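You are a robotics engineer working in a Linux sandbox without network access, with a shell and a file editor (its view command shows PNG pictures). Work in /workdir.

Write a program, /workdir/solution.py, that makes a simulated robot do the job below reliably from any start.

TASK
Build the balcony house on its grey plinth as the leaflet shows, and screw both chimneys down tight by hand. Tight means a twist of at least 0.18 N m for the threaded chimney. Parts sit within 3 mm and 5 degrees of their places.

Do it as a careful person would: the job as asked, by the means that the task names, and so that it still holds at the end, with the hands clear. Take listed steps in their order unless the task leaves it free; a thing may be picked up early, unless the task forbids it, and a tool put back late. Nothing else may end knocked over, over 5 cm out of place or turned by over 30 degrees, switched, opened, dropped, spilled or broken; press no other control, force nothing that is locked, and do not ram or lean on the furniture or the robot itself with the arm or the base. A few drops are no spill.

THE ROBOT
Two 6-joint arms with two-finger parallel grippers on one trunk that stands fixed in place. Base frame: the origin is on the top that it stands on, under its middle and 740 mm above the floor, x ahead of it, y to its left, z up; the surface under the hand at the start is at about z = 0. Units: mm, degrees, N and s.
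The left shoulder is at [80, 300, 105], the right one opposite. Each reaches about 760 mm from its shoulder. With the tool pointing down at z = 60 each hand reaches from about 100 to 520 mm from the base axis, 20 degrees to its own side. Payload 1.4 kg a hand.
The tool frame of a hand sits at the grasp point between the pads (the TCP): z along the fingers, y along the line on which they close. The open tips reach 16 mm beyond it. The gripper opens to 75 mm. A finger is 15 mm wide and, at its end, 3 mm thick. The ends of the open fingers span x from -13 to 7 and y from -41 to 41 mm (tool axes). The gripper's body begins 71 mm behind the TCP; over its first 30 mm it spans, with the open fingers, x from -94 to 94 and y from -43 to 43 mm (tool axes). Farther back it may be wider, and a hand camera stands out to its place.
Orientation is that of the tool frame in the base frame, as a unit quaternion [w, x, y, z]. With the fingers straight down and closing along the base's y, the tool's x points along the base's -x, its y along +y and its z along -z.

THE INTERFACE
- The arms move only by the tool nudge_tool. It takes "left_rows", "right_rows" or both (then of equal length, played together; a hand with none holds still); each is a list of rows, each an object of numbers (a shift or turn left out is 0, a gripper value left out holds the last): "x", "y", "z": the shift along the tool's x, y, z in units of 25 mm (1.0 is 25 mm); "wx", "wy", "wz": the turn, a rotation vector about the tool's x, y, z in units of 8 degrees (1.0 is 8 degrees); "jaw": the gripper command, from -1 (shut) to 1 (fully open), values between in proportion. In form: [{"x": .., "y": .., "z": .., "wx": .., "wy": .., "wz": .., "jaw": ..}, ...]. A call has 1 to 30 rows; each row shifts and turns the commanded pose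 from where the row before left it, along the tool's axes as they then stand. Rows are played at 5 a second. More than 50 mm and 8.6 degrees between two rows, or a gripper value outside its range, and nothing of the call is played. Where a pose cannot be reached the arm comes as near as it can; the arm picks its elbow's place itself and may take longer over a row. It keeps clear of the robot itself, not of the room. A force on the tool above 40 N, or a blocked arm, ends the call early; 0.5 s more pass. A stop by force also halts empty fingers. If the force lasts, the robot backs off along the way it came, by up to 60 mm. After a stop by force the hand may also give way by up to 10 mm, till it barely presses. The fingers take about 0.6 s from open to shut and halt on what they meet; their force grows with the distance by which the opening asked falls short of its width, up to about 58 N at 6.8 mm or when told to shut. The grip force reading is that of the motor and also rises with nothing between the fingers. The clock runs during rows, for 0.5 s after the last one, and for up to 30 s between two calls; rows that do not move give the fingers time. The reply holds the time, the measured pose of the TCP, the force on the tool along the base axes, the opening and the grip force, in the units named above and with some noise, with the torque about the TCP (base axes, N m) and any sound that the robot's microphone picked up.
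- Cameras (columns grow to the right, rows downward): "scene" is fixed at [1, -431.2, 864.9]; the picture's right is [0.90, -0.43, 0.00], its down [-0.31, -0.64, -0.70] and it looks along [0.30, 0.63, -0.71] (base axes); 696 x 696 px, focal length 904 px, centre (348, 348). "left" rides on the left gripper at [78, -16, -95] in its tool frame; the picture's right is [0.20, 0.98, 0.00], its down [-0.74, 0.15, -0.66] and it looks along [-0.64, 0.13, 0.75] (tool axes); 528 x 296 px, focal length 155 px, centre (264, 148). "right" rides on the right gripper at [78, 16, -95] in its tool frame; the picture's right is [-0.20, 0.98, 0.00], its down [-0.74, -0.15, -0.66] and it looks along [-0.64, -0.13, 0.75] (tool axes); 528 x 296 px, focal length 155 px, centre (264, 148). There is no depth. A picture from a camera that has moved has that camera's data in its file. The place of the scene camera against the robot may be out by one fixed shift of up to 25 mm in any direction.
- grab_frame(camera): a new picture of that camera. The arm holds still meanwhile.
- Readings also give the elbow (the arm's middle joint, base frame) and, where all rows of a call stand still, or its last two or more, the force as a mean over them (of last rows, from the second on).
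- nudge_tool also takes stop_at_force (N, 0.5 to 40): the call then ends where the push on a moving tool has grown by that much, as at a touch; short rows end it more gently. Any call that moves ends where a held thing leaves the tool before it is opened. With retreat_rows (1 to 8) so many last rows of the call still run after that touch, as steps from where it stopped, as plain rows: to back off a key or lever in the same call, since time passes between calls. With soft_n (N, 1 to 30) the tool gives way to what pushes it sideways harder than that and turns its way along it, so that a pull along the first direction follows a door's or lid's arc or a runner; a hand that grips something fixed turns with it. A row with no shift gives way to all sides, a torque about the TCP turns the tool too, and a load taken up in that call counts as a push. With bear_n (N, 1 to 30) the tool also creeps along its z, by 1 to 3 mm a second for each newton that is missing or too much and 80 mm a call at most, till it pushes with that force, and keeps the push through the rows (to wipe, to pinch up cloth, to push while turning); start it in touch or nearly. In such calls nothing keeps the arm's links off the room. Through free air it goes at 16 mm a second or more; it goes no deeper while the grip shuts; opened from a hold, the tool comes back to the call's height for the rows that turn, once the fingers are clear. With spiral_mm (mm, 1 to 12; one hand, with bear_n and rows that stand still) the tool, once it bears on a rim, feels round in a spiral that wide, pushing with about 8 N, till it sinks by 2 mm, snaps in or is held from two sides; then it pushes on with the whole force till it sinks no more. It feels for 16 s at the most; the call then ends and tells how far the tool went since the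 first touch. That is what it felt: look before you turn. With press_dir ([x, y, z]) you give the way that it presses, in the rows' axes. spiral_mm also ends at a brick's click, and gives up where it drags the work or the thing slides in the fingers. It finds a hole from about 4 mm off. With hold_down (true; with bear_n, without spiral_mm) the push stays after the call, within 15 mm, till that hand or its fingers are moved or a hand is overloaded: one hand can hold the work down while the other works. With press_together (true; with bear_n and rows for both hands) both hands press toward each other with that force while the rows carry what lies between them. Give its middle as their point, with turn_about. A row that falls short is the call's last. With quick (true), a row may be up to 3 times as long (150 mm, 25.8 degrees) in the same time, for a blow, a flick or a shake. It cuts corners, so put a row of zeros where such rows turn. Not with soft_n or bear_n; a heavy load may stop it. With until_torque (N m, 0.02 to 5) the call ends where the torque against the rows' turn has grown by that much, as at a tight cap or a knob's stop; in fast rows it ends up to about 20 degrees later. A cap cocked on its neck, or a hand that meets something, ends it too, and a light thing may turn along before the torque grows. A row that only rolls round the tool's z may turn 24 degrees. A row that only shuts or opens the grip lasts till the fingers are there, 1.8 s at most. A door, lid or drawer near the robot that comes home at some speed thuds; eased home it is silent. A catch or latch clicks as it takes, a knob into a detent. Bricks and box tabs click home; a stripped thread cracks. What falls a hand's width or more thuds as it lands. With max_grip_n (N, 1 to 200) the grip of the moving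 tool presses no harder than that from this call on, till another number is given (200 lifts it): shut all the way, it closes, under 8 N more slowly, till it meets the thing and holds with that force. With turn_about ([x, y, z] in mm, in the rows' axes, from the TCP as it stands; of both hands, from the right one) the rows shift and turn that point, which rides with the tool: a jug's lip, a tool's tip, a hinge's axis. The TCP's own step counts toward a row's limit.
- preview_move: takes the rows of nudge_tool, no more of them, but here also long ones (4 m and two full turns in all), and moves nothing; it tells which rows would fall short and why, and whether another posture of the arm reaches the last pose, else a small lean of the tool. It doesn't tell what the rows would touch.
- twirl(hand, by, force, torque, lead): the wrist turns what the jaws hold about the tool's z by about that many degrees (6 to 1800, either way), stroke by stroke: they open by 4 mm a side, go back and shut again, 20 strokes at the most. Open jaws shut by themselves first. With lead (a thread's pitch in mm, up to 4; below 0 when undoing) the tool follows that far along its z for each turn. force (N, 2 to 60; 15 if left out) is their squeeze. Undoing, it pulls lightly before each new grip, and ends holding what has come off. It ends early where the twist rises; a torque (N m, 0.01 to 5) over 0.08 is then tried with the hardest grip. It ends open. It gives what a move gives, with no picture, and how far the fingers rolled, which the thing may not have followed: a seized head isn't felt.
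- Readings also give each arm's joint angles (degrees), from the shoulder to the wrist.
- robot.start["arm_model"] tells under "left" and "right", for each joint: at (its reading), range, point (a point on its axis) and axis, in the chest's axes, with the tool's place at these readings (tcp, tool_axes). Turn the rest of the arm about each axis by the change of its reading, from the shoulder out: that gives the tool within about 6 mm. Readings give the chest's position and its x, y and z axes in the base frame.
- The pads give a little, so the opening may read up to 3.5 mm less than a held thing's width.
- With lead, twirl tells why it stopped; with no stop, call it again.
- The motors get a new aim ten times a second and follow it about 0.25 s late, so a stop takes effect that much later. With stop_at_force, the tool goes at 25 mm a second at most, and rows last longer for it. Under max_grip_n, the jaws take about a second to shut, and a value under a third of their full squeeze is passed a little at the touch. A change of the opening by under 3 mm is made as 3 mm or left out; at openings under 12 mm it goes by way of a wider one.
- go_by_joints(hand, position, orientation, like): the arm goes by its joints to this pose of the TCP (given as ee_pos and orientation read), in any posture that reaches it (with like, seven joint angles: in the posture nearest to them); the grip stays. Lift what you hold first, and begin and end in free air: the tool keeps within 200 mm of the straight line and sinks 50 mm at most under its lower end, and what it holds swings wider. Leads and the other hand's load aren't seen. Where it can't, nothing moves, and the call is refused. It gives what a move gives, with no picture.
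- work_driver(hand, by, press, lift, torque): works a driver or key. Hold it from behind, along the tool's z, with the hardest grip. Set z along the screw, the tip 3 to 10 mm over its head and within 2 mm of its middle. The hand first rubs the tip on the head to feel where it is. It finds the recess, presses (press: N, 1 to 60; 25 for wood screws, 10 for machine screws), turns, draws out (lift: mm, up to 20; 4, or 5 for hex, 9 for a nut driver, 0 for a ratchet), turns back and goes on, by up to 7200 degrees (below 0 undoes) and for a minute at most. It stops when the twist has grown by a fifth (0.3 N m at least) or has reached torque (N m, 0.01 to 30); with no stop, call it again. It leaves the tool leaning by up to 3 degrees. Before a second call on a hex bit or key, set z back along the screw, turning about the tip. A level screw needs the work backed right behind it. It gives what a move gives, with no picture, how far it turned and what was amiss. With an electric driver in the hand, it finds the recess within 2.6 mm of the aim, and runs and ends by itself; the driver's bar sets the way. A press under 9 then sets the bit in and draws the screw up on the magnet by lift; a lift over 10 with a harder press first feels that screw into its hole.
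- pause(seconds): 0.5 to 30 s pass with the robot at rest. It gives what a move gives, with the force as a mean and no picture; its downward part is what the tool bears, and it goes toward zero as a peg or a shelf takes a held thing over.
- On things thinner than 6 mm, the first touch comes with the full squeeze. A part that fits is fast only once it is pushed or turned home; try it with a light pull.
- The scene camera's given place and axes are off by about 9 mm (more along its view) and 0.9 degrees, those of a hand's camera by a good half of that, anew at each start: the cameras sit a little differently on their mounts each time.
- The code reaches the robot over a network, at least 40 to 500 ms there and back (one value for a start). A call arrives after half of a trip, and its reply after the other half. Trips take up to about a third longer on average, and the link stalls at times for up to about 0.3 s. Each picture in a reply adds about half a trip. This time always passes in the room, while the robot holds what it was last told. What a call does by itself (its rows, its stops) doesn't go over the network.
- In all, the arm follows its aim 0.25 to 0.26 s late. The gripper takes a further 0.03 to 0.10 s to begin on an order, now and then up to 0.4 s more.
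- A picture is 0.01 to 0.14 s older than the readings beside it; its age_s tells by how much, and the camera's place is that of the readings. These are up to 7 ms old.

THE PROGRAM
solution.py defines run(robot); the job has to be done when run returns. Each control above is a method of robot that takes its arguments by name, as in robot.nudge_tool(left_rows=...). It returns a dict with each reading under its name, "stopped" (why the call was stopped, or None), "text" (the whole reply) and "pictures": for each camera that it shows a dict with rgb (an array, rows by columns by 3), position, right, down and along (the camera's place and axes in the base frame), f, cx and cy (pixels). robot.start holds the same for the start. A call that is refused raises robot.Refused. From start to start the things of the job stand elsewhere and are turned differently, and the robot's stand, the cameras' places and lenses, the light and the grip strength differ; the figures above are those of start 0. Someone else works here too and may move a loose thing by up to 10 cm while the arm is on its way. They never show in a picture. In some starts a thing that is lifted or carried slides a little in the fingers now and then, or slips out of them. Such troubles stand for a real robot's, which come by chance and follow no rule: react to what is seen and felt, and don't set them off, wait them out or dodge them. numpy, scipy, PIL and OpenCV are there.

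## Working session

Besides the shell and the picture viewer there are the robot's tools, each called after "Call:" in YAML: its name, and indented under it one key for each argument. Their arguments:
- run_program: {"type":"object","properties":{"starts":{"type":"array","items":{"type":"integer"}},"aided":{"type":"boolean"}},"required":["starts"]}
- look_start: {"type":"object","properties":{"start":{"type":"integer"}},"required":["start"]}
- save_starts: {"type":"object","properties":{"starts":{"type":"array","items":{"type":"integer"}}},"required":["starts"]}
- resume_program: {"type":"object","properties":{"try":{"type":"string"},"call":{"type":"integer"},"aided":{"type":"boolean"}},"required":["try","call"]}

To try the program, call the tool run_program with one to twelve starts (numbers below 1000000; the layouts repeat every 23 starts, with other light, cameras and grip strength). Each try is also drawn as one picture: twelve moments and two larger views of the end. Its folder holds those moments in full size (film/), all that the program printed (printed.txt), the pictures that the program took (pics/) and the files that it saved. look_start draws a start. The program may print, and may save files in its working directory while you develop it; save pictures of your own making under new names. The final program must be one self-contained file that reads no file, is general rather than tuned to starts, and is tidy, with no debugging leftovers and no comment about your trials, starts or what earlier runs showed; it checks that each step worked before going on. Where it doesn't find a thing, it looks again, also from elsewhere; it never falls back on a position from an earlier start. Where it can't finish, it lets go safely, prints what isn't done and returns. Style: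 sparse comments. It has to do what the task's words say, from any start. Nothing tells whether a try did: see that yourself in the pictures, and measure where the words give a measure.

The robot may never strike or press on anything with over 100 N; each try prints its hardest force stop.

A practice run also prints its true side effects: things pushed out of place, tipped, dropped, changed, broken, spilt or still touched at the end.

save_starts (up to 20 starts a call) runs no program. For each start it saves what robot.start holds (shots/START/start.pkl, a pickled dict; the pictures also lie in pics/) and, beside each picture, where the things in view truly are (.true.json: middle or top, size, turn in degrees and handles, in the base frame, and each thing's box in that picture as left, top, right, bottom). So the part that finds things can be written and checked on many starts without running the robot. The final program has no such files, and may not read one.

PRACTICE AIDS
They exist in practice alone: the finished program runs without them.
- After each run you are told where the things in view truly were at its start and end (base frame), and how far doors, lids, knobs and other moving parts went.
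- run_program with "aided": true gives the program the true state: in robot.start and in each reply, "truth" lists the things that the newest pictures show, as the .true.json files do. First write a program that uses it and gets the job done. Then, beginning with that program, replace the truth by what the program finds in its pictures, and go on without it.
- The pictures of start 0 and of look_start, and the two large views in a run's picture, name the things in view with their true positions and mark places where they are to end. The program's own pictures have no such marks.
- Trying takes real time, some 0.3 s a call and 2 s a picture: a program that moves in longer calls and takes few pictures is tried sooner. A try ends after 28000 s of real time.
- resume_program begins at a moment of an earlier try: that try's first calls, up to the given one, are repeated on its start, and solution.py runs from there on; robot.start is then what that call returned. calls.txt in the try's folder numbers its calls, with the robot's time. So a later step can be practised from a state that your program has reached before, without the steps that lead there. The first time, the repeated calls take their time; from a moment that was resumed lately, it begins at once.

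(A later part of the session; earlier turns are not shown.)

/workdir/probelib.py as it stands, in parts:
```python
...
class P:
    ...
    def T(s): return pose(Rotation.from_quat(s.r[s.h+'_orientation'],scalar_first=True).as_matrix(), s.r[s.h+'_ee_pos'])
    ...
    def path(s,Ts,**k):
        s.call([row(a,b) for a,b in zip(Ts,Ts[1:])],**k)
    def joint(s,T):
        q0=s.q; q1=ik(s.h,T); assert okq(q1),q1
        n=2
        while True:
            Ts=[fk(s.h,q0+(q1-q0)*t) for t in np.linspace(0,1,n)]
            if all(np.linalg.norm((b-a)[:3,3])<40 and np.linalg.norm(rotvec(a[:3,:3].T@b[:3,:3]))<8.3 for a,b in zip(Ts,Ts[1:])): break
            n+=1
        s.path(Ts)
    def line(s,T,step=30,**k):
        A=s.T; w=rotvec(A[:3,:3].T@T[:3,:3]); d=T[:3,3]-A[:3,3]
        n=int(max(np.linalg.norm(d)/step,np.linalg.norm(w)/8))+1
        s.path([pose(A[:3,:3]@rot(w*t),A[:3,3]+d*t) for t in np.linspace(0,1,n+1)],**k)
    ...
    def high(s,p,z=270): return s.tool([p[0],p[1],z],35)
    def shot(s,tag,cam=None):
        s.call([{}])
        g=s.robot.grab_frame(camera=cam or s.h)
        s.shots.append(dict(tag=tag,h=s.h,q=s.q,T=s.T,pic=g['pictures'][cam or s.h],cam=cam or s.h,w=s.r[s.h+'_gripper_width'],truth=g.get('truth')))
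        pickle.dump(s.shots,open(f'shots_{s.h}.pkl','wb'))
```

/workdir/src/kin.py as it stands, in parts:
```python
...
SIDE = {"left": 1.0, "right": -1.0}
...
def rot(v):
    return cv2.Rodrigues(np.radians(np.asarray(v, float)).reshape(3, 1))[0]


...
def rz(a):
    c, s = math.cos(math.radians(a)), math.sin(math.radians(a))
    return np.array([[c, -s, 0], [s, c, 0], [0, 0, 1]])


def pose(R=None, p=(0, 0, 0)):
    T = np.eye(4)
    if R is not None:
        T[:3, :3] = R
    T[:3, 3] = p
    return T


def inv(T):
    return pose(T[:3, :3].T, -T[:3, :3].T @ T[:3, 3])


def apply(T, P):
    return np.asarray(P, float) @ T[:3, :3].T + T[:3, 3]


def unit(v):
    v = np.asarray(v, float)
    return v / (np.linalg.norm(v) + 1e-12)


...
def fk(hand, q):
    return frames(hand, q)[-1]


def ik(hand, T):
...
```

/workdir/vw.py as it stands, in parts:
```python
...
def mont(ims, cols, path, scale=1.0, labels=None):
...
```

```bash
cd /workdir; cat src/calib.py probelib.py probe3.py pshapes.py; cat par.json
```

```text
from see import *

MOUNT = {"left": pose(rot([-34.33, -27.93, 74.71]), (77.1, -15.7, -94.2)),
         "right": pose(rot([-29.47, -36.23, 96.87]), (77.3, 16.55, -95.65))}
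# Joint zeros (6), camera mount (6), sag of joints 2 to 4, play of joint 1.
ERROR_MEAN = np.r_[np.zeros(12), 0.0, 0.0, 0.0, 0.15]
ERROR_SPREAD = np.r_[[2.0] * 6, [4.0] * 3, [0.6] * 3, 0.2, 0.2, 0.6, 0.1]
JOINT_PLAY = np.array([0.12, 0.12, 0.12, 0.12, 0.18, 0.18])


def gravity_moments(hand, q):
    _, B, C, D, E, F, _ = frames(hand, q)
    b, c, d, e, f = B[:3, 3], C[:3, 3], D[:3, 3], E[:3, 3], apply(F, (5, 0, 70))
    masses = [(1.5, (b + c) / 2), (1.0, (c + d) / 2), (0.85, (d + 3 * e) / 4), (0.7, f)]
    out = np.cross(B[:3, 1], UP) * 0.00981
    return np.array([sum(m * (p - o) @ out for m, p in masses[k:]) for k, o in enumerate((b, c, d))])


def joint_error(hand, error, q, swing):
    """True less read joint angles; swing (-1 to 1) is the way that joint 1 went last."""
    return error[:6] + np.r_[-error[15] * swing, error[12:15] * gravity_moments(hand, q), 0, 0]


def feature_tracks(views, masks):
    sift = cv2.SIFT_create(contrastThreshold=0.02, enable_precise_upscale=True)
    spots, words = [], []
    for view, mask in zip(views, masks):
        keys, d = sift.detectAndCompute(cv2.cvtColor(view.rgb, cv2.COLOR_RGB2GRAY), mask)
        spots.append(np.array([k.pt for k in keys]).reshape(-1, 2) + 0.5)
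        words.append(np.sqrt(d / d.sum(1, keepdims=True)) if len(keys) > 20 else None)
    root = {}

    def find(a):
        while root.setdefault(a, a) != a:
            a = root[a]
        return a

    for i, j in zip(*np.triu_indices(len(views), 1)):
        if words[i] is None or words[j] is None:
            continue
        like = words[i] @ words[j].T
        top = 1 - np.partition(like, -2, 1)[:, -2:]
        b = like.argmax(1)
        a = np.nonzero((top[:, 1] < 0.6 * top[:, 0]) & (like.argmax(0)[b] == np.arange(len(b))))[0]
        if len(a) < 16:
            continue
        x, y = ((spots[k][s] - views[k].centre) / views[k].f for k, s in ((i, a), (j, b[a])))
        _, good = cv2.findEssentialMat(x, y, np.eye(3), cv2.RANSAC, 0.999, 0.8 / views[i].f)
        if good is not None and good.sum() >= 14:
            for s in a[good.ravel() > 0]:
                root[find((i, s))] = find((j, b[s]))
    groups = {}
    for a in list(root):
        groups.setdefault(find(a), []).append(a)
    return [[(i, spots[i][s]) for i, s in group] for group in groups.values()
            if len({i for i, _ in group}) == len(group) >= 3]


def triangulate(views, tracks):
    points, sightings = [], []
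    for track in tracks:
        i, uv = track[0]
        tries = views[i].eye + views[i].rays(uv) * np.geomspace(80, 4000, 30)[:, None]
        miss = np.max([np.linalg.norm(views[k].project(tries) - p, axis=1) for k, p in track], 0)
        if miss.min() < 35:
            sightings += [(k, len(points), *p) for k, p in track]
            points.append(tries[miss.argmin()])
    return np.array(points).reshape(-1, 3), np.array(sightings).reshape(-1, 4)


def feature_equations(views, points, sightings, scale):
    """Normal equations of the cameras' twists, and a function that moves the points after them."""
    view, point = sightings[:, :2].astype(int).T
    C = np.array([v.node.world for v in views])[view]
    f = np.array([v.f for v in views])[view, None]
    c = np.einsum("nji,nj->ni", C[:, :3, :3], points[point] - C[:, :3, 3])
    c[:, 2] = np.maximum(c[:, 2], 5)
    x = c[:, :2] / c[:, 2:]
    miss = f * x + np.array([v.centre for v in views])[view] - sightings[:, 2:]
    root_w = 1 / np.sqrt(1 + (miss ** 2).sum(1, keepdims=True) / scale ** 2) / 0.35
    Jc = np.concatenate([np.tile(np.eye(2), (len(c), 1, 1)), -x[..., None]], 2)
    Jc *= (root_w * f / c[:, 2:])[..., None]
    miss = (miss * root_w)[..., None]
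    Jp = Jc @ C[:, :3, :3].transpose(0, 2, 1)
    Jv = np.concatenate([-Jc, np.radians(np.cross(Jc, c[:, None]))], 2)
    Jpt, Jvt = Jp.transpose(0, 2, 1), Jv.transpose(0, 2, 1)
    n, m = len(views), len(points)
    U, g, W = np.zeros((n, 6, 6)), np.zeros((n, 6, 1)), np.zeros((m, n, 6, 3))
    V, gp = np.tile(np.eye(3) * 1e-5, (m, 1, 1)), np.zeros((m, 3, 1))
    np.add.at(U, view, Jvt @ Jv)
    np.add.at(g, view, Jvt @ miss)
    np.add.at(V, point, Jpt @ Jp)
    np.add.at(gp, point, Jpt @ miss)
    W[point, view] = Jvt @ Jp
    W, V = W.reshape(m, 6 * n, 3), np.linalg.inv(V)

    def follow(twists):
        points[:] -= (V @ (gp + (twists @ W)[..., None]))[..., 0]

    H = block_diag(*U) - np.tensordot(W @ V, W, ([0, 2], [0, 2]))
    return H, g.ravel() - (W @ (V @ gp)).sum(0).ravel(), follow
import pickle, time
np.set_printoptions(precision=2,suppress=True,linewidth=200)
def row(A,B):
    D=inv(A)@B; w=rotvec(D[:3,:3])/8; d=D[:3,3]/25
    return dict(x=float(d[0]),y=float(d[1]),z=float(d[2]),wx=float(w[0]),wy=float(w[1]),wz=float(w[2]))
def okq(q): return q is not None and (q>LOW+[2,2,25,2,2,2]).all() and (q<HIGH-2).all()
class P:
    def __init__(s,robot,h):
        s.robot=robot; s.h=h; s.r=robot.start; s.shots=[]
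    @property
    def T(s): return pose(Rotation.from_quat(s.r[s.h+'_orientation'],scalar_first=True).as_matrix(), s.r[s.h+'_ee_pos'])
    @property
    def q(s): return np.array(s.r[s.h+'_joint angles'])[[0,1,3,4,5,6]]
    def call(s,rows,**k):
        for i in range(0,len(rows),30):
            s.r=s.robot.nudge_tool(**{s.h+'_rows':rows[i:i+30]},**k)
            if s.r['stopped']: print('STOP',s.r['stopped']); break
    def path(s,Ts,**k):
        s.call([row(a,b) for a,b in zip(Ts,Ts[1:])],**k)
    def joint(s,T):
        q0=s.q; q1=ik(s.h,T); assert okq(q1),q1
        n=2
        while True:
            Ts=[fk(s.h,q0+(q1-q0)*t) for t in np.linspace(0,1,n)]
            if all(np.linalg.norm((b-a)[:3,3])<40 and np.linalg.norm(rotvec(a[:3,:3].T@b[:3,:3]))<8.3 for a,b in zip(Ts,Ts[1:])): break
            n+=1
        s.path(Ts)
    def line(s,T,step=30,**k):
        A=s.T; w=rotvec(A[:3,:3].T@T[:3,:3]); d=T[:3,3]-A[:3,3]
        n=int(max(np.linalg.norm(d)/step,np.linalg.norm(w)/8))+1
        s.path([pose(A[:3,:3]@rot(w*t),A[:3,3]+d*t) for t in np.linspace(0,1,n+1)],**k)
    def az(s,p): return math.degrees(math.atan2(p[1]-300*SIDE[s.h],p[0]-60))
    def tool(s,p,lean=0,roll=0,daz=0):
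        for l in range(lean,90):
            T=pose(rz(s.az(p)+daz)@ry(180-l)@rz(roll),p)
            if okq(ik(s.h,T)): return T
    def high(s,p,z=270): return s.tool([p[0],p[1],z],35)
    def shot(s,tag,cam=None):
        s.call([{}])
        g=s.robot.grab_frame(camera=cam or s.h)
        s.shots.append(dict(tag=tag,h=s.h,q=s.q,T=s.T,pic=g['pictures'][cam or s.h],cam=cam or s.h,w=s.r[s.h+'_gripper_width'],truth=g.get('truth')))
        pickle.dump(s.shots,open(f'shots_{s.h}.pkl','wb'))
def run(robot):
    a=P(robot,'left'); tr={}
    for t in robot.start['truth']: tr.setdefault(t['name'],[]).append(t)
    def at(name,p,i=0):
        t=tr[name][i]; return rz(t['yaw'])@np.array(p,float)+[t['centre'][0],t['centre'][1],0]
    def go(T,tag,cam=None):
        a.joint(T); a.shot(tag,cam)
    a.line(a.tool(a.T[:3,3]+[0,0,40])); a.joint(a.high(a.T[:3,3]))
    b=P(robot,'right'); b.line(b.tool(b.T[:3,3]+[0,0,40])); b.joint(b.high(b.T[:3,3])); b.joint(b.high([200,-550]))
    rng=np.random.default_rng(1)
    c=at('house plinth',[0,0,0])
    n=0
    while n<14:
        p=np.array([rng.uniform(250,400),rng.uniform(60,380),rng.uniform(255,330)])
        T=a.tool(p,int(rng.uniform(25,45)),rng.uniform(-70,70),rng.uniform(-45,45))
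        if T is None or T[2,2]>-0.6: continue
        go(T,'cal'); n+=1
    sc=np.array(robot.start['pictures']['scene']['position'])
    for ax in [1,0]:
        best=None
        for k in range(20000):
            q=rng.uniform([0,-30,30,-85,5,-115],[70,40,130,85,175,115]); T=fk('left',q)
            if T[2,3]<300 or T[2,3]>380 or not 200<T[0,3]<400 or not 0<T[1,3]<200 or abs(T[2,2])>0.9 or T[2,2]>0: continue
            s=abs(T[:3,ax]@unit(sc-T[:3,3]))
            if best is None or s>best[0]: best=(s,T)
        print(best[0]); go(best[1],'grip','scene')
        a.call([dict(jaw=-1)]); a.shot('grip','scene'); a.shot('shut'); a.call([dict(jaw=0)]); a.shot('half'); a.call([dict(jaw=1)])
    a.joint(a.high([230,150],270))
    for p,lean,roll in [([270,170,150],0,0),([270,170,110],0,25),([260,200,110],20,0),([250,130,150],15,-30),([280,220,175],10,20)]:
        go(a.tool(np.array(p,float),lean,roll),'plinth')
    a.joint(a.high([300,280],270))
    for p,lean,roll in [([400,290,150],0,90),([390,280,110],0,70),([440,275,70],0,20),([455,255,45],0,10)]:
        go(a.tool(np.array(p,float),lean,roll),'plinth')
    a.line(a.tool(np.array([440,280,150.]))); a.joint(a.high([300,280],270)); a.joint(a.high([200,100],250))
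    go(a.tool(np.array([220,70,120.])),'chim')
    cs=[np.array(t['centre']) for t in a.shots[-1]['truth'] if 'chimney' in t['name']]
    p=min(cs,key=lambda c:c[0])
    for z,lean,roll in [(50,0,0),(25,0,0),(25,0,40),(30,35,0)]:
        a.line(a.tool(np.r_[p[:2],z],lean,roll)); a.shot('chim')
    a.line(a.tool(np.r_[p[:2],140]))
    p=at('house plinth',[-50,-85,100])
    T=pose(rz(-90)@ry(180),p)
    a.call([dict(jaw=-1)]); a.joint(T); T[2,3]=24; a.line(T); a.line(T); a.shot('push'); a.shot('push','scene')
    for k in range(8):
        T=a.T; T[0,3]+=5; a.line(T,step=2.5,stop_at_force=12)
        print(a.T[:3,3],a.r['left_force'],[(t['centre'],t['yaw']) for t in a.r['truth'] if 'plinth' in t['name']])
        if a.r['stopped']: break
    a.shot('push'); T=a.T; T[0,3]-=15; a.line(T); T[2,3]=120; a.line(T); a.shot('push','scene')
import sys; sys.path.insert(0,'/workdir/src')
from calib import *
def plinth(h=16,rx=45,ry=25,rr=3,rt=212.5,px=66,py=-33,pw=5,pt=86,L=85,W=60):
    return [box(STONE,-L,L,-W,W,0,h)]+[f for s in (-1,1) for f in (drum(STEEL,s*rx,ry,h,rt,rr),box(BLUE,s*px-pw,s*px+pw,py-pw,py+pw,h,pt))]
def ground(L=70,b=23,f=-21,s=-9,w=20,H=70,fi=15,fo=23,ff=-23,ft=68,sill=5,band=14,w0=36,w1=58,wz0=30,wz1=52,hx=45,hy=3,hr=5):
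    o=[box(WHITE,-L,L,s,b,0,H),box(BLUE,-w,w,f,s,0,sill)]
    for k in (-1,1):
        o+=[box(WHITE,k*w,k*L,f,s,0,H),box(BLUE,k*fi,k*fo,ff,f,0,ft),patch(RED,k*fo,k*L,f,0,band),patch(BLUE,k*w0,k*w1,f,wz0,wz1),hole(k*hx,hy,H,hr)]
    return o
def upper(L=70,b=23,f=-21,s=-9,c=30,w=16,H=72,fi=11,fo=19,ff=-23,ft=70,sill=7,hx=45,hy=3,hr=5):
    o=[box(WHITE,-L,L,s,b,0,H),box(WHITE,w-c,c-w,f,s,0,H)]
    for k in (-1,1):
        o+=[box(WHITE,k*(c+w),k*L,f,s,0,H),box(RED,k*c-w,k*c+w,f,s,0,sill),hole(k*hx,hy,H,hr)]+[box(RED,k*c+j*fi,k*c+j*fo,ff,f,0,ft) for j in (-1,1)]
    return o
def floor(L=78,W=47.5,t=8,r=-25.5,H=18,hx=45,hy=25,hr=5,by=-36.5,b0=18,b1=54,br=6):
    return [box(BROWN,-L,L,r,W,0,t),box(BROWN,-L,L,-W,r,0,H)]+[f for k in (-1,1) for f in (hole(k*hx,hy,t,hr),hole(k*b0,by,H,br),hole(k*b1,by,H,br))]
def roof(L=88,W=46,e=5,w=12,z=24,H=36,hx=45,hr=4.5,L2=88,hy=0):
    return [beam(CLAY,-L,L,[(-W,0),(W,0),(W,e),(w,z),(-w,z),(-W,e)]),box(CLAY,-L2,L2,-w,w,z-1,H),hole(hx,hy,H,hr),hole(-hx,hy,H,hr)]
def rail(L=70,W=8,H=11,b0=18,b1=54,br=4.5):
    return [box(RED,-L,L,-W,W,0,H)]+[hole(k*b,0,H,br) for k in (-1,1) for b in (b0,b1)]
def baluster(r0=4.5,z0=10,z1=13,rc=6.4,z2=30,z3=33,r1=3,H=40,rb=6.3,rn=4.3,zb0=19,zb1=24):
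    return [drum(BLUE,0,0,0,z0,r0),drum(BLUE,0,0,z0,z1,rc),drum(BLUE,0,0,z1,zb0,rn,rb),drum(BLUE,0,0,zb0,zb1,rb),drum(BLUE,0,0,zb1,z2,rb,rn),drum(BLUE,0,0,z2,z3,rc),drum(BLUE,0,0,z3,H,r1)]
def chimney(r=10.5,z0=22,z1=26,rc=12,rt=6,H=30,hr=5):
    return [drum(WHITE,0,0,0,z0,r,sides=8),drum(WHITE,0,0,z0,z1,rc,sides=8),drum(WHITE,0,0,z1,H,rc,rt,sides=8),hole(0,0,H,hr)]
def door(w=18,t=4,H=63,x0=2,x1=13,z0=40,z1=56):
    return [box(GREEN,-w,w,-t,t,0,H)]+[patch(DARK,k*x0,k*x1,-t,z0,z1) for k in (-1,1)]
def shutter(w=14,t=4,H=63,x0=1.5,x1=10,z0=40,z1=56):
    return [box(YELLOW,-w,w,-t,t,0,H)]+[patch(DARK,k*x0,k*x1,-t,z0,z1) for k in (-1,1)]
def rack(L=87,W=13,H=20):
    return [box(WOOD,-L,L,-W,W,0,H)]
def pegs(L=84,W=13,H=14,b0=21,b1=63,br=6):
    return [box(WOOD,-L,L,-W,W,0,H)]+[hole(k*b,0,H,br) for k in (-1,1) for b in (b0,b1)]
def leaflet(L=210,y1=0,H=265):
    return [beam(PAPER,-L,L,[(-96.5,0),(-95.5,0),(y1+1,H),(y1,H)])]
{"plinth": {"h": 18.800056576419845, "rx": 44.99440724266159, "ry": 28.013937919628336, "rr": 2.7646769373496474, "rt": 211.2833821335496, "px": 67.99961812143884, "py": -31.926917598595644, "pw": 4.17156245336761, "pt": 89.21403509944231, "L": 84.46790330336876, "W": 59.49906654962134}, "ground": {"L": 70.04455498919256, "b": 23.213447136285282, "f": -19.98923776709016, "s": -10.536292757485565, "w": 18.50378331199053, "H": 69.53495281383167, "fi": 15.079189862935786, "fo": 22.9363292735036, "ff": -23.289797245555633, "ft": 68.7788306911621, "sill": 4.083110196900186, "band": 19.316453568645613, "w0": 34.3359466582849, "w1": 55.75335810438131, "wz0": 29.77614572893483, "wz1": 54.77375140104052, "hx": 44.25199806479836, "hy": 1.2823161766555082, "hr": 3.760386284283043}, "upper": {"L": 70.01599409489391, "b": 23.2127541595299, "f": -19.94540955001349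, "s": -10.534572495591693, "c": 29.99584915623919, "w": 14.53435989210582, "H": 71.69780798440178, "fi": 10.975456840659263, "fo": 18.949178892349085, "ff": -23.29977559802647, "ft": 70.88676879240309, "sill": 4.578994257994129, "hx": 44.68914455651011, "hy": -1.678226998556056, "hr": 3.5251559960007985}, "floor": {"L": 77.93857304434238, "W": 47.47137634087148, "t": 6.228216941761482, "r": -27.466056260396005, "H": 17.286573960541453, "hx": 45.104030599999355, "hy": 22.751459978511598, "hr": 4.734528876691025, "by": -37.3384942143487, "b0": 18.052423501607706, "b1": 54.036532020367815, "br": 4.840325829719537}, "roof": {"L": 87.95132336361374, "W": 46.06994929728658, "e": 4.968419631985562, "w": 11.10139845427753, "z": 21.109747538951197, "H": 35.45611981829005, "hx": 44.79161436753187, "hr": 3.9483039600849463, "L2": 87.93344694684906, "hy": -1.4760683163706911}, "rail": {"L": 69.75302353609932, "W": 7.982037366249357, "H": 10.373067362997578, "b0": 18.043064069583995, "b1": 53.980407262846576, "br": 4.067704387646027}, "baluster": {"r0": 3.5334495000023174, "z0": 9.74327209605411, "z1": 14.443217639406013, "rc": 6.230199296329687, "z2": 29.08463224702786, "z3": 31.600742010550597, "r1": 2.785912846821772, "H": 38.40850354967395, "rb": 6.16432499631463, "rn": 4.404831892421406, "zb0": 17.89786089928708, "zb1": 19.41291950638377}, "chimney": {"r": 10.141639086355505, "z0": 26.67889805157047, "z1": 26.659746229903956, "rc": 12.15929687905225, "rt": 5.362799740464328, "H": 29.873227256777977, "hr": 5.504474562446412}, "door": {"w": 17.97622270481194, "t": 3.968826151850298, "H": 62.26263286019634, "x0": 1.3716582954764875, "x1": 11.850007506601873, "z0": 39.87666476261623, "z1": 56.70583701347306}, "shutter": {"w": 13.902192041082905, "t": 4.04333727274647, "H": 62.34575778729497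, "x0": 1.1741564829834035, "x1": 8.9165149218672, "z0": 42.60485299010209, "z1": 56.685916494044854}, "rack": {"L": 84.87778970462989, "W": 14.984319764182072, "H": 17.284491268042263}, "pegs": {"L": 84.92797403224128, "W": 8.88991613595474, "H": 13.167580401677013, "b0": 19.827399667370116, "b1": 63.19464849772012, "br": 8.529222788023821}, "leaflet": {"L": 210, "y1": 0, "H": 265}}
```

View /workdir/start0/pics/000_scene.png

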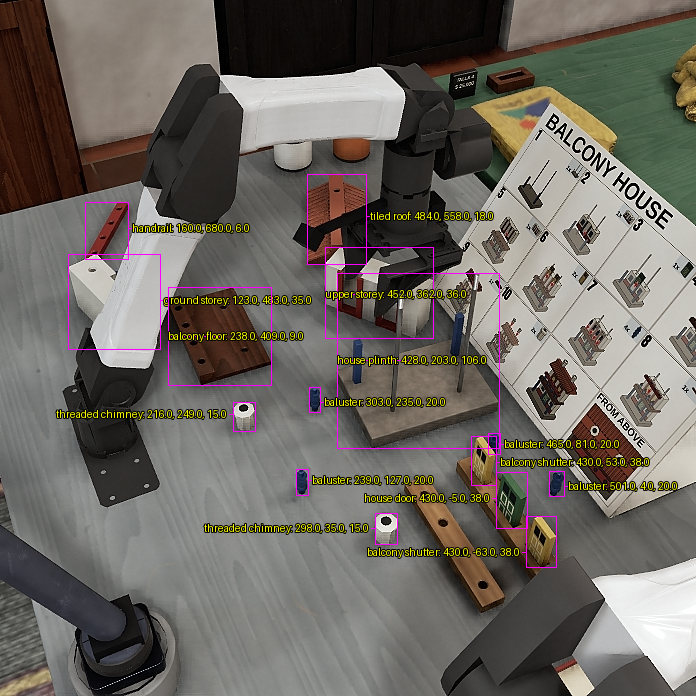

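```bash
cd /workdir; ls v runs runs/005_start2 shots/0 shots/0/pics; cat shots/0/pics/000_scene.true.json | head -80; cat vw.py meas1.py; cat runs/005_start2/calls.txt | head -20
```

```text
runs:
003_start2
004_start2
005_start2

runs/005_start2:
calls.txt
film
film.png
pics
printed.txt
shots_left.pkl
solution.py

shots/0:
pics
start.pkl

shots/0/pics:
000_left.json
000_left.png
000_left.true.json
000_right.json
000_right.png
000_right.true.json
000_scene.json
000_scene.png
000_scene.true.json

v:
a.png
b.png
m0.png
m12.png
m18.png
m6.png
{"time_s": 0.0, "things": [{"name": "house plinth", "centre": [428.0, 203.0, 106.0], "size": [170.0, 120.0, 212.0], "yaw": 176.0, "tilt": 0, "foot_top_z": [0.0, 213.0], "box": [337, 273, 499, 448]}, {"name": "ground storey", "centre": [123.0, 483.0, 35.0], "size": [140.0, 46.0, 70.0], "yaw": 105.0, "tilt": 0, "foot_top_z": [0.0, 70.0], "box": [68, 254, 160, 349]}, {"name": "balcony floor", "centre": [238.0, 409.0, 9.0], "size": [156.0, 95.0, 18.0], "yaw": -92.0, "tilt": 0, "foot_top_z": [0.0, 18.0], "box": [168, 287, 271, 385]}, {"name": "upper storey", "centre": [452.0, 362.0, 36.0], "size": [140.0, 46.0, 72.0], "yaw": -54.0, "tilt": 0, "foot_top_z": [0.0, 72.0], "box": [325, 247, 433, 338]}, {"name": "tiled roof", "centre": [484.0, 558.0, 18.0], "size": [176.0, 92.0, 36.0], "yaw": -113.0, "tilt": 0, "foot_top_z": [0.0, 36.0], "box": [307, 174, 366, 264]}, {"name": "house door", "centre": [430.0, -5.0, 38.0], "size": [36.0, 8.0, 63.0], "yaw": -90.0, "tilt": 0, "foot_top_z": [6.0, 69.0], "box": [496, 472, 527, 528]}, {"name": "balcony shutter", "centre": [430.0, 53.0, 38.0], "size": [28.0, 8.0, 63.0], "yaw": -90.0, "tilt": 0, "foot_top_z": [6.0, 69.0], "box": [471, 436, 496, 485]}, {"name": "balcony shutter", "centre": [430.0, -63.0,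 38.0], "size": [28.0, 8.0, 63.0], "yaw": -90.0, "tilt": 0, "foot_top_z": [6.0, 69.0], "box": [526, 516, 556, 567]}, {"name": "baluster", "centre": [303.0, 235.0, 20.0], "size": [13.0, 13.0, 40.0], "yaw": -113.0, "tilt": 0, "foot_top_z": [0.0, 40.0], "box": [309, 387, 320, 412]}, {"name": "baluster", "centre": [239.0, 127.0, 20.0], "size": [13.0, 13.0, 40.0], "yaw": -104.0, "tilt": 0, "foot_top_z": [0.0, 40.0], "box": [296, 469, 308, 495]}, {"name": "baluster", "centre": [501.0, 4.0, 20.0], "size": [13.0, 13.0, 40.0], "yaw": 94.0, "tilt": 0, "foot_top_z": [0.0, 40.0], "box": [549, 471, 564, 496]}, {"name": "baluster", "centre": [465.0, 81.0, 20.0], "size": [13.0, 13.0, 40.0], "yaw": -96.0, "tilt": 0, "foot_top_z": [0.0, 40.0], "box": [488, 433, 500, 454]}, {"name": "handrail", "centre": [160.0, 680.0, 6.0], "size": [140.0, 16.0, 11.0], "yaw": -125.0, "tilt": 0, "foot_top_z": [0.0, 11.0], "box": [85, 202, 128, 259]}, {"name": "threaded chimney", "centre": [216.0, 249.0, 15.0], "size": [26.0, 26.0, 30.0], "yaw": 14.0, "tilt": 0, "foot_top_z": [0.0, 30.0], "box": [233, 402, 255, 431]}, {"name": "threaded chimney", "centre": [298.0, 35.0, 15.0], "size": [26.0, 26.0, 30.0], "yaw": -2.0, "tilt": 0, "foot_top_z": [0.0, 30.0], "box": [375, 513, 397, 544]}, {"name": "bus bumper", "centre": [407.0, -286.0, 7.0], "size": [26.0, 56.0, 14.0], "yaw": -90.0, "tilt": 0, "foot_top_z": [0.0, 14.0]}]}import cv2, numpy as np
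def mont(ims, cols, path, scale=1.0, labels=None):
    ims=[cv2.resize(np.ascontiguousarray(i),None,fx=scale,fy=scale,interpolation=cv2.INTER_CUBIC if scale>1 else cv2.INTER_AREA) if scale!=1 else i.copy() for i in ims]
    h=max(i.shape[0] for i in ims); w=max(i.shape[1] for i in ims)
    rows=(len(ims)+cols-1)//cols
    M=np.zeros((rows*h,cols*w,3),np.uint8)
    for k,i in enumerate(ims):
        i=np.ascontiguousarray(i)
        if labels: cv2.putText(i,str(labels[k]),(3,14),0,0.5,(255,255,0),1)
        M[k//cols*h:k//cols*h+i.shape[0],k%cols*w:k%cols*w+i.shape[1]]=i
    cv2.imwrite(path,M[...,::-1])
def overlay(view, outlines, k=3, pad=12, size=None, gamma=0.8, dots=True):
    uv=[o.pixels()[0] for o in outlines if o.view is view and len(o.points)]
    if not uv: uv=[np.array([[0,0],view.size],float)]
    uv=np.concatenate(uv); lo=uv.min(0)-pad; hi=uv.max(0)+pad
    if size: k=min(size[0]/(hi-lo)[0],size[1]/(hi-lo)[1],9); c=(lo+hi)/2; lo=c-np.array(size)/k/2; wh=size
    else: wh=tuple(((hi-lo)*k).astype(int))
    M=np.array([[k,0,(0.5-lo[0])*k-0.5],[0,k,(0.5-lo[1])*k-0.5]])
    im=(255*(cv2.warpAffine(view.rgb,M,wh,flags=cv2.INTER_CUBIC)/255)**gamma).astype(np.uint8)
    if dots:
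        for p in (uv-lo)*k-0.5: cv2.circle(im,(int(p[0]*8),int(p[1]*8)),7,(0,255,0),-1,cv2.LINE_AA,3)
    return im
import os; os.environ['OPENBLAS_NUM_THREADS']='1'
from pshapes import *
from vw import *
import json, inspect, itertools, pickle, glob
from scipy.optimize import least_squares
np.set_printoptions(precision=2,suppress=True,linewidth=200)
FN={'house plinth':plinth,'ground storey':ground,'upper storey':upper,'balcony floor':floor,'tiled roof':roof,'handrail':rail,'baluster':baluster,'threaded chimney':chimney,'house door':door,'balcony shutter':shutter}
PAR={f.__name__:{k:v.default for k,v in inspect.signature(f).parameters.items()} for f in list(FN.values())+[rack,pegs,leaflet]}
if os.path.exists('par.json'):
    for k,v in json.load(open('par.json')).items(): PAR[k].update({a:b for a,b in v.items() if a in PAR[k]})
SH={k:Shape(globals()[k](**PAR[k])) for k in PAR}
def bodies_of(tr):
    out=[]
    for t in tr:
        if t['name'] in FN and t['tilt']<5:
            k=FN[t['name']].__name__
            b=Node(pose(rz(t['yaw']),[*t['centre'][:2],t['foot_top_z'][0]]),None,[.3,.3,.1,.03,.03,.3],SH[k]); b.kind=k; b.box=t.get('box'); out.append(b)
            if k=='door':
                for kk,d in (('rack',(0,0)),('pegs',(-75,0))):
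                    b=Node(pose(rz(-90),[*np.add(t['centre'][:2],d),0]),None,[.3,.3,.1,.03,.03,.3],SH[kk]); b.kind=kk; b.box=None; out.append(b)
    return out
def fingers(w):
    o=[box(ROBOT,-102,9,-62,62,-92,-58)]
    for k in(-1,1):
        a=np.array([[-70,w/2-1,-60],[10,w/2-1,-60],[10,w/2+24,-60],[-70,w/2+24,-60]])*[1,k,1]; b=np.array([[-6,w/2-2,16],[10,w/2-2,16],[10,w/2+5,16],[-6,w/2+5,16]])*[1,k,1]
        o.append((ROBOT,a,b,'sharp'))
    return Shape(o)
def boxres(v):
    r=[]
    for b in v.bodies:
        q=b.box
        if q and min(q[:2])>0 and q[2]<v.size[0] and q[3]<v.size[1]:
            uv=v.project(apply(b.world,b.shape.corners)); r+=list((np.r_[uv.min(0),uv.max(0)]-q).clip(-60,60))
    return r
def scene_views():
    SV=[]
    for st in range(26):
        p=pickle.load(open(f'shots/{st}/start.pkl','rb'))['pictures']['scene']; tr=json.load(open(f'shots/{st}/pics/000_scene.true.json'))['things']
        v=View(p,Node(camera_pose(p))); v.bodies=bodies_of(tr); C=v.node.T
        def res(d):
            v.node.T=C@untwist(d); return np.r_[boxres(v),d/[20,20,30,2,2,2]]
        d=least_squares(res,least_squares(res,np.zeros(6),loss='soft_l1').x,loss='cauchy').x; v.node.put(C@untwist(d),[20,20,20,2,2,2]); v.d=d; SV.append(v)
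    return SV
def hand_views(files):
    S=[s for r in files for s in pickle.load(open(r,'rb')) if s['cam']!='scene']; h=S[0]['h']
    V=[View(s['pic'],Node(camera_pose(s['pic']))) for s in S]; sw=0; ql=None
    for s,v in zip(S,V):
        v.q=ik(h,v.node.T@inv(MOUNT[h])); sw=0 if ql is None else float(np.clip(sw+(v.q[0]-ql[0])/0.2,-1,1)); v.sw=sw; ql=v.q
        v.bodies=bodies_of(s['truth']); v.tag=s['tag']; v.h=h
    def res(e):
        r=[]
        for v in V:
            v.node.T=fk(h,v.q+joint_error(h,e,v.q,v.sw))@MOUNT[h]@untwist(e[6:12]); r+=boxres(v)
        return np.r_[r,(e-ERROR_MEAN)/ERROR_SPREAD]
    o=least_squares(res,ERROR_MEAN,loss='soft_l1',max_nfev=15); e=o.x; print(e,np.median(abs(res(e))))
    for s,v in zip(S,V):
        v.node.put(v.node.T,[1.5,1.5,1.5,.4,.4,.4]); v.robot_bodies=[Node(inv(MOUNT[h]@untwist(e[6:12])),v.node,None,fingers(s['w']))]
    return V,e
if __name__=='__main__':
    SV=scene_views(); HV,e=hand_views([f'runs/{r}_start2/shots_left.pkl' for r in ('004','005')])
    ims=[]
    for v,k in [(HV[80],'plinth'),(HV[27],'ground'),(HV[47],'upper'),(HV[35],'floor'),(HV[43],'roof'),(HV[88],'rail'),(HV[59],'baluster'),(HV[93],'chimney'),(SV[10],'rack'),(SV[10],'pegs'),(SV[5],'leaflet'),(SV[1],'leaflet')]:
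        bs=[b for b in v.bodies if b.kind==k]; b=min(bs,key=lambda b:np.linalg.norm(b.T[:3,3]-v.eye))
        ims.append(overlay(v,[Outline(v,b,v.bodies)],size=(480,400)))
    mont(ims,4,'v/a.png')
1 1.1 s nudge_tool
2 2.7 s nudge_tool
3 4.0 s nudge_tool
4 5.6 s nudge_tool
5 8.2 s nudge_tool
6 10.2 s nudge_tool
7 11.2 s nudge_tool
8 11.5 s grab_frame
9 14.7 s nudge_tool
10 15.8 s nudge_tool
11 16.0 s grab_frame
12 19.4 s nudge_tool
13 20.4 s nudge_tool
14 20.7 s grab_frame
15 23.0 s nudge_tool
16 24.2 s nudge_tool
17 24.5 s grab_frame
18 27.6 s nudge_tool
19 28.6 s nudge_tool
20 28.9 s grab_frame
```

```bash
cd /workdir; cat > lay.py <<'E'
import json,glob,pickle,numpy as np,cv2,sys
sys.path.insert(0,'src')
from kin import *
from vw import mont
def things(st):
    out=[]
    for f in glob.glob(f'shots/{st}/pics/*.true.json')+glob.glob(f'shots/{st+23}/pics/*.true.json')+glob.glob(f'shots/{st+46}/pics/*.true.json'):
        for t in json.load(open(f))['things']:
            if not any(t['name']==o['name'] and np.linalg.norm(np.subtract(t['centre'],o['centre']))<3 for o in out): out.append(t)
    return out
COL={'house plinth':(150,150,150),'ground storey':(255,120,120),'upper storey':(255,255,255),'balcony floor':(140,80,40),'tiled roof':(230,110,50),'handrail':(255,0,0),'baluster':(60,90,255),'threaded chimney':(255,255,255),'house door':(0,200,0),'balcony shutter':(255,230,0)}
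def draw(st):
    k=0.3; im=np.zeros((int(900*k),int(1650*k),3),np.uint8)+30
    px=lambda p:(int((800-p[1])*k*8),int((820-p[0])*k*8))
    for s in (300,-300):
        for r in (40,300,500): cv2.circle(im,px((60,s)),int(r*k*8),(70,70,70),1,16,3)
    for t in things(st):
        c=np.array([[1,1],[1,-1],[-1,-1],[-1,1]])*np.array(t['size'][:2])/2
        P=c@rz(t['yaw'])[:2,:2].T+t['centre'][:2]
        cv2.polylines(im,[np.array([px(p) for p in P])],True,COL.get(t['name'],(0,160,160)),1,16,3)
        if t['name'] in COL: cv2.line(im,px(P[1]),px(P[2]),COL[t['name']],2,16,3)
    sc=pickle.load(open(f'shots/{st}/start.pkl','rb'))['pictures']['scene']
    cv2.circle(im,px(sc['position']),30,(255,0,255),1,16,3)
    return im
if __name__=='__main__':
    mont([draw(s) for s in range(12)],3,'v/a.png',labels=list(range(12)))
    mont([draw(s) for s in range(12,23)],3,'v/b.png',labels=list(range(12,23)))
E
python lay.py
```

```text
(no output)
```

View /workdir/v/a.png

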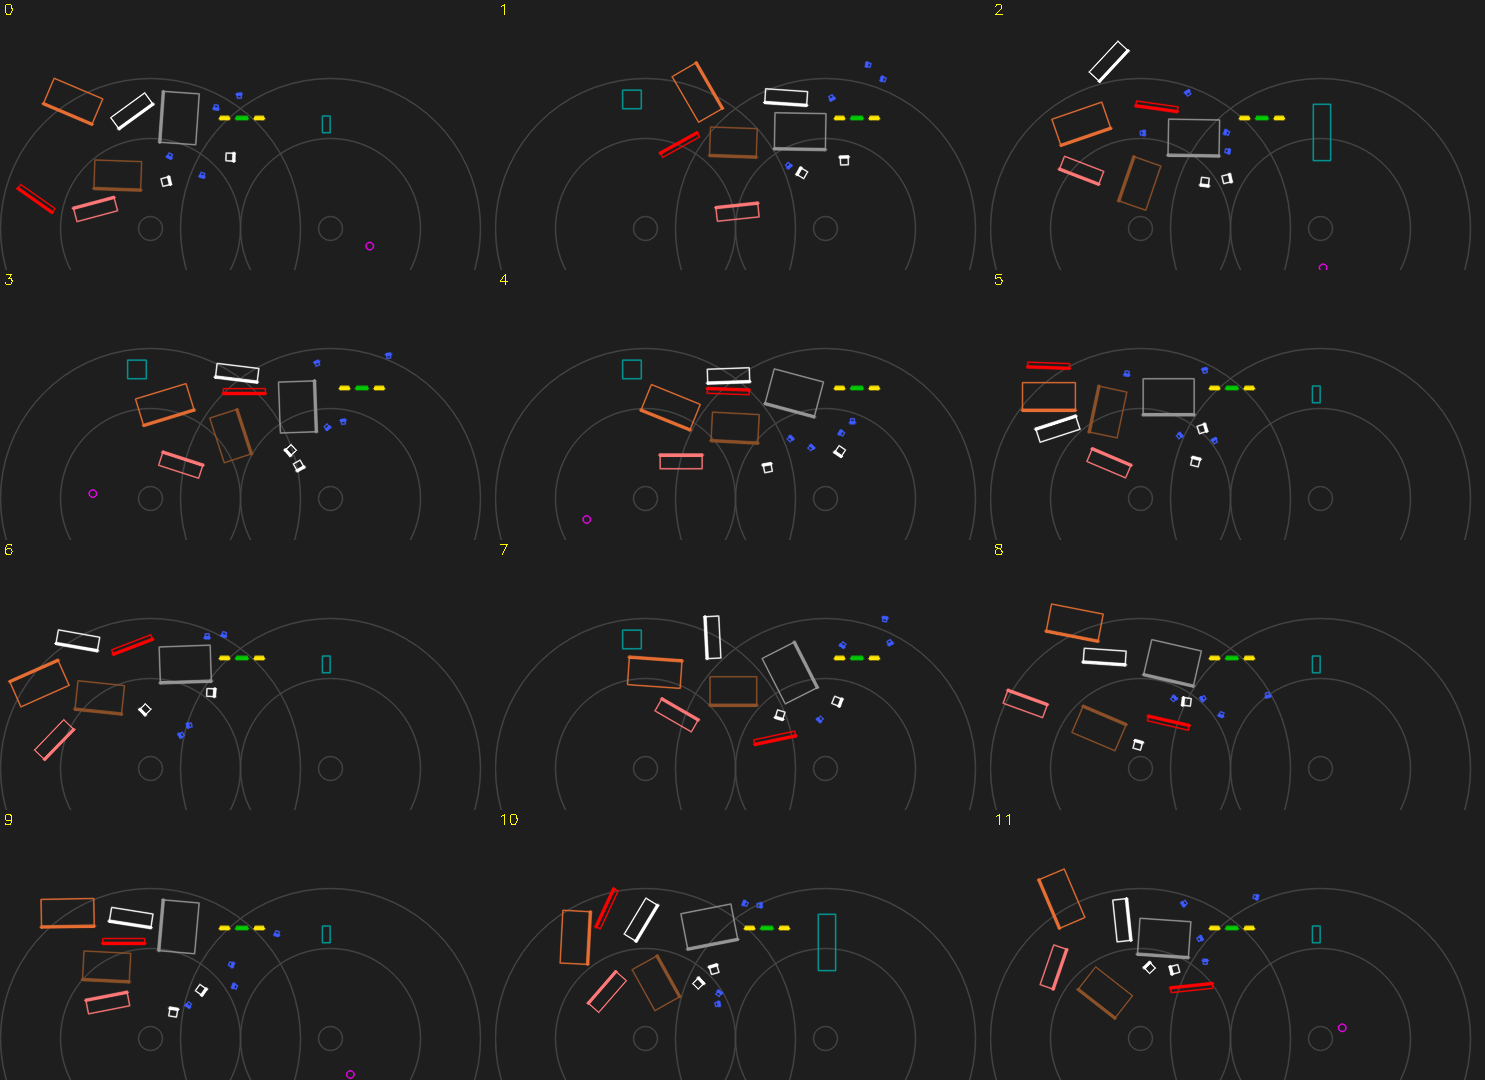

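View /workdir/v/b.png

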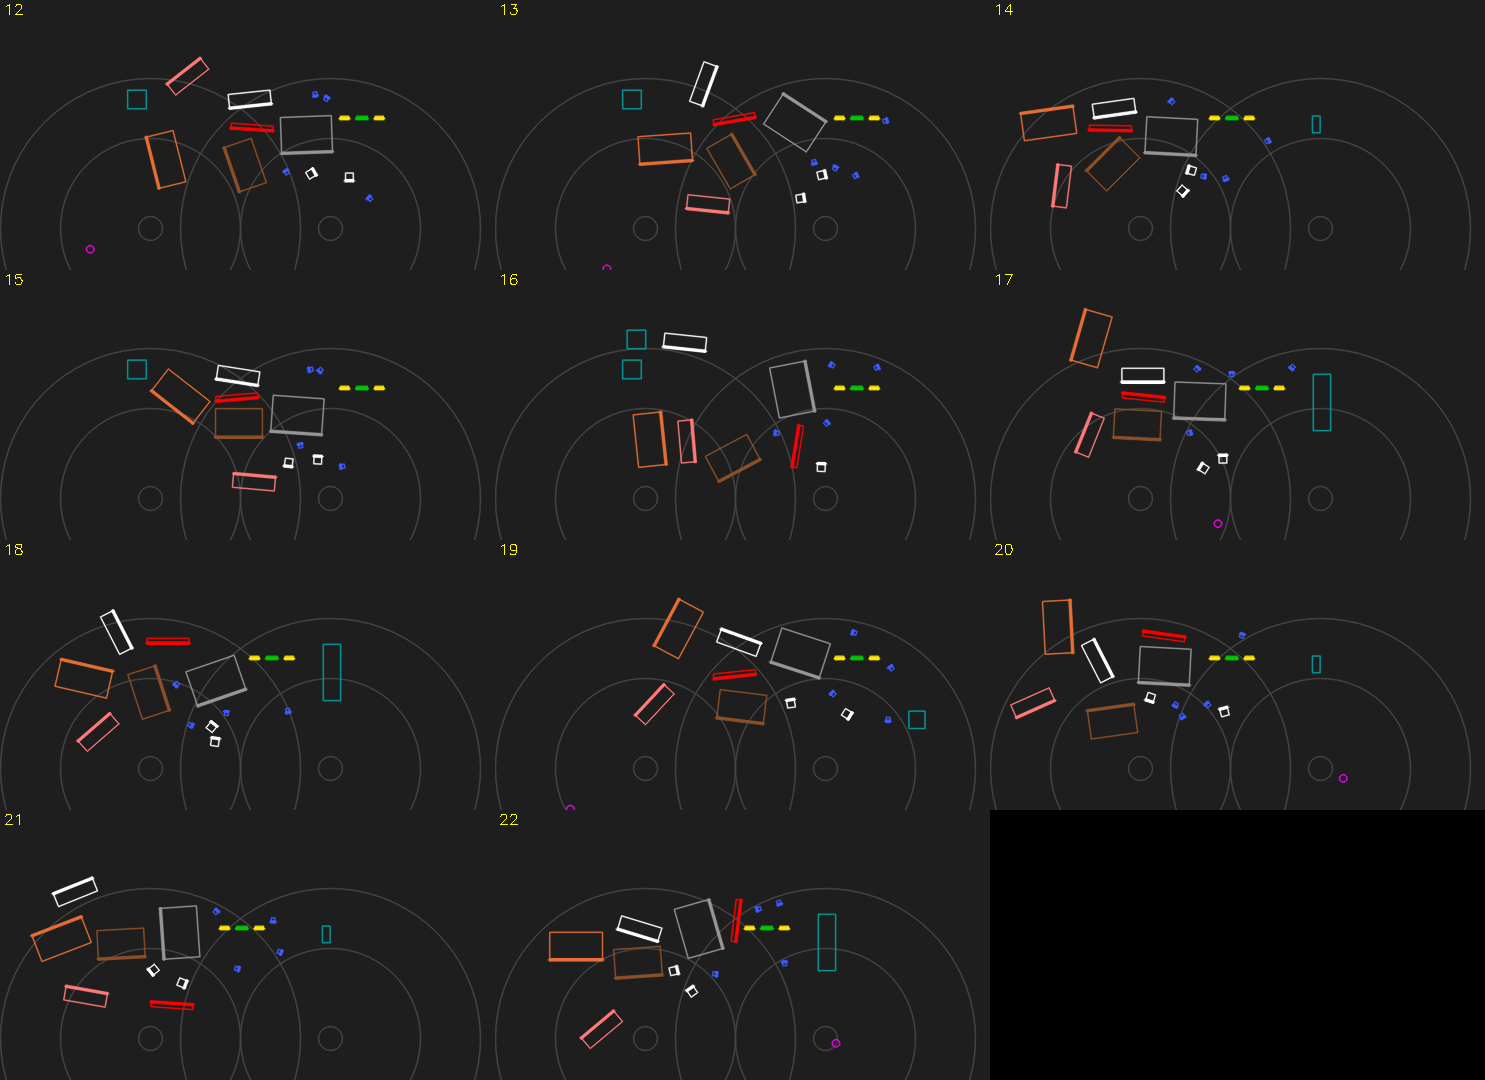

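```bash
cd /workdir; python - <<'E'
import pickle,json,numpy as np
for st in range(26):
    s=pickle.load(open(f'shots/{st}/start.pkl','rb'))
    tr=json.load(open(f'shots/{st}/pics/000_scene.true.json'))['things']
    pl=[t for t in tr if 'plinth' in t['name']][0]
    print(st,s['left_ee_pos'],s['right_ee_pos'],sum('box' in t for t in tr),len(tr),pl['centre'][:2],pl['yaw'],np.round(s['pictures']['scene']['position']))
print({k:v for k,v in s.items() if k not in('pictures','text','arm_model')})
print({k:v for k,v in s['pictures']['left'].items() if k!='rgb'})
E
```

```text
0 [397.8, 295.2, 120.7] [397.1, -295.8, 123.6] 15 16 [428.0, 203.0] 176.0 [   1. -431.  865.]
1 [397.3, 295.5, 112.7] [185.2, -532.1, 125.9] 15 16 [384.0, -216.0] -91.0 [-186.  417.  636.]
2 [397.5, 294.9, 121.3] [396.3, -295.6, 123.7] 15 16 [363.0, 122.0] -91.0 [ -71. -309.  782.]
3 [396.5, 295.4, 113.3] [398.0, -294.9, 124.9] 15 16 [365.0, -190.0] 2.0 [ 76. 492. 874.]
4 [395.7, 295.2, 122.7] [303.0, -296.0, 126.8] 16 16 [412.0, -196.0] -105.0 [-10. 496. 757.]
5 [161.4, 541.5, 131.3] [397.2, -295.5, 123.6] 16 16 [399.0, 206.0] -90.0 [-360. -610.  990.]
6 [396.7, 297.5, 130.5] [396.4, -295.6, 123.5] 15 16 [408.0, 184.0] -88.0 [-103. -458.  761.]
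7 [396.4, 296.1, 127.0] [396.8, -295.8, 123.7] 16 16 [378.0, -181.0] 27.0 [-246.  524. 1208.]
8 [397.9, 295.5, 127.3] [396.3, -295.4, 123.9] 15 16 [412.0, 193.0] -103.0 [-167. -346.  773.]
9 [396.6, 295.1, 127.3] [397.8, -296.1, 124.3] 15 16 [432.0, 205.0] 175.0 [ -60. -366.  847.]
10 [396.1, 295.5, 128.6] [396.9, -295.8, 124.1] 15 16 [433.0, 87.0] -79.0 [-114. -299.  845.]
11 [304.4, 295.4, 132.6] [396.1, -296.0, 124.5] 15 16 [395.0, 221.0] -94.0 [  96. -373.  861.]
12 [395.9, 296.1, 120.4] [378.3, -404.8, 123.5] 16 16 [373.0, -220.0] -88.0 [ -9. 501. 840.]
13 [396.1, 294.8, 127.3] [397.0, -297.7, 123.9] 16 16 [412.0, -198.0] 57.0 [-75. 428. 750.]
14 [161.0, 547.1, 123.5] [396.8, -295.4, 123.9] 16 16 [368.0, 197.0] -93.0 [-621. -669. 1349.]
15 [395.9, 295.5, 130.9] [397.4, -302.0, 125.0] 15 16 [338.0, -190.0] -94.0 [-151.  440.  636.]
16 [397.1, 295.1, 126.9] [396.7, -294.8, 124.2] 16 16 [423.0, -189.0] 11.0 [ -86. -936.  952.]
17 [395.6, 294.9, 120.7] [396.4, -295.6, 124.1] 16 16 [385.0, 102.0] -92.0 [ -24.   41. 1342.]
18 [391.8, 295.5, 121.7] [396.4, -295.8, 123.8] 15 16 [353.0, 82.0] -71.0 [-160. -397.  732.]
19 [396.3, 295.9, 129.7] [179.6, -534.5, 126.0] 16 16 [445.0, -217.0] -108.0 [ -76.  550. 1144.]
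20 [303.8, 295.8, 130.4] [396.8, -295.4, 124.2] 15 16 [402.0, 219.0] -93.0 [  27. -376.  863.]
21 [396.6, 294.8, 127.3] [396.4, -295.9, 124.4] 15 16 [413.0, 201.0] -176.0 [-106. -342.  776.]
22 [396.8, 295.0, 125.1] [396.7, -295.7, 127.7] 16 16 [425.0, 123.0] 16.0 [  44. -335.  892.]
23 [397.6, 295.2, 121.2] [397.3, -296.1, 124.4] 15 16 [428.0, 203.0] 176.0 [  35. -427.  882.]
24 [397.0, 295.4, 112.3] [185.3, -532.1, 125.6] 15 16 [384.0, -216.0] -91.0 [-23. 234. 901.]
25 [397.5, 294.9, 121.1] [396.2, -295.8, 124.0] 15 16 [363.0, 122.0] -91.0 [-126. -361.  685.]
{'stopped': None, 'clock': 0.0, 'left_ee_pos': [397.5, 294.9, 121.1], 'left_orientation': [-0.003, 0.0, 1.0, -0.004], 'left_force': [-0.1, -0.1, 0.5], 'left_wrist_torque': [-0.01, -0.02, 0.0], 'left_gripper_width': 75.0, 'left_grip_force': 0.2, 'left_joint angles': [0.5, 24.9, 0.0, 75.1, 80.3, 89.5, 0.5], 'left_elbow': [190.9, 299.1, 345.1], 'right_ee_pos': [396.2, -295.8, 124.0], 'right_orientation': [-0.009, 0.002, 1.0, 0.004], 'right_force': [0.4, 0.8, 0.3], 'right_wrist_torque': [-0.01, 0.03, 0.01], 'right_gripper_width': 75.0, 'right_grip_force': 0.1, 'right_joint angles': [0.4, 25.4, 0.0, 73.9, 81.8, 89.6, 0.6], 'right_elbow': [193.0, -298.8, 343.9], 'chest position': [0.0, -0.0, 105.2], 'chest axes': [[1.0, 0.0, 0.0], [0.0, 1.0, 0.0], [0.0, 0.0, 1.0]]}
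{'position': array([321. , 280.1, 215.9]), 'right': array([-0.2012,  0.9796, -0.0072]), 'down': array([0.7431, 0.1575, 0.6504]), 'along': array([ 0.6382,  0.1255, -0.7595]), 'f': 154.6, 'cx': 264.0, 'cy': 148.0, 'age_s': 0.024}
```

```bash
cd /workdir; cat > probe4.py <<'E'
class Q(P):
    def __init__(s,robot,h):
        P.__init__(s,robot,h); s.cmd=s.T; s.log=[]
    def call(s,rows,**k):
        for r in rows: s.cmd=s.cmd@pose(rot([8*r.get(a,0) for a in ('wx','wy','wz')]),[25*r.get(a,0) for a in 'xyz'])
        P.call(s,rows,**k)
        s.log.append(dict(cmd=s.cmd,T=s.T,q=s.q,n=len(rows),F=s.r[s.h+'_force'],M=s.r[s.h+'_wrist_torque'],t=s.r['clock'],real=time.time()))
def run(robot):
    t0=time.time()
    A=[Q(robot,h) for h in SIDE]; tr=robot.start['truth']
    kit=[t for t in tr if t['name'] in ('house plinth','ground storey','upper storey','balcony floor','tiled roof','house door')]
    rng=np.random.default_rng(int(abs(robot.start['pictures']['scene']['position'][0])*10))
    for a in A:
        p=a.T[:3,3].copy(); p[2]=165; a.line(pose(a.T[:3,:3],p))
        j=np.array([60,300*SIDE[a.h]]); a.joint(a.high(j+300*unit(p[:2]-j),280))
    for az in (100,40):
        for a in A: a.joint(a.high(np.array([60,300*SIDE[a.h]])+(rz(az*SIDE[a.h])@[300,0,0])[:2],280))
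        A[0].shot('park','scene')
    for a in A:
        n=0; h=a.h; Ts=[]
        mount=inv(pose(Rotation.from_quat(robot.start[h+'_orientation'],scalar_first=True).as_matrix(),robot.start[h+'_ee_pos']))
        pic=robot.start['pictures'][h]; eye=apply(mount,pic['position']); along=mount[:3,:3]@pic['along']
        while len(Ts)<14:
            q=rng.uniform([-60,-30,35,0,25,-112],[55,45,120,84,155,112]); T=fk(h,q)
            pts=apply(T,[[0,40,16],[0,-40,16],[-102,60,-60],[-102,-60,-60],[97,0,-107]])
            if pts[:,2].min()<245 or pts[:,2].min()>290 or pts[:,0].max()>480 or (pts[:,1]*SIDE[h]).min()<-50: continue
            e=apply(T,eye); d=T[:3,:3]@along
            if d[2]>-0.45: continue
            if sum(unit(np.array(t['centre'])-e)@d>0.78 for t in kit)<3: continue
            Ts.append(T)
        while Ts:
            k=int(np.argmin([abs(ik(h,T)-a.q).max() for T in Ts])); a.joint(Ts.pop(k)); a.shot('cal')
        a.joint(a.high(np.array([60,300*SIDE[h]])+(rz(20*SIDE[h])@[340,0,0])[:2],280))
        if h=='left':
            a.call([{}]); q=ik(h,a.cmd); a.mark=len(a.log)
            for d in [2]+[-0.25]*10+[0.25]*10:
                B=fk(h,q); q=q+d; a.path([B,fk(h,q)])
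        pickle.dump(a.log,open(f'log_{h}.pkl','wb'))
    print('real',round(t0%10000),round(time.time()%10000),'sim',A[1].r['clock'])
E
cat src/kin.py probelib.py probe4.py > solution.py
```

```text
(no output)
```

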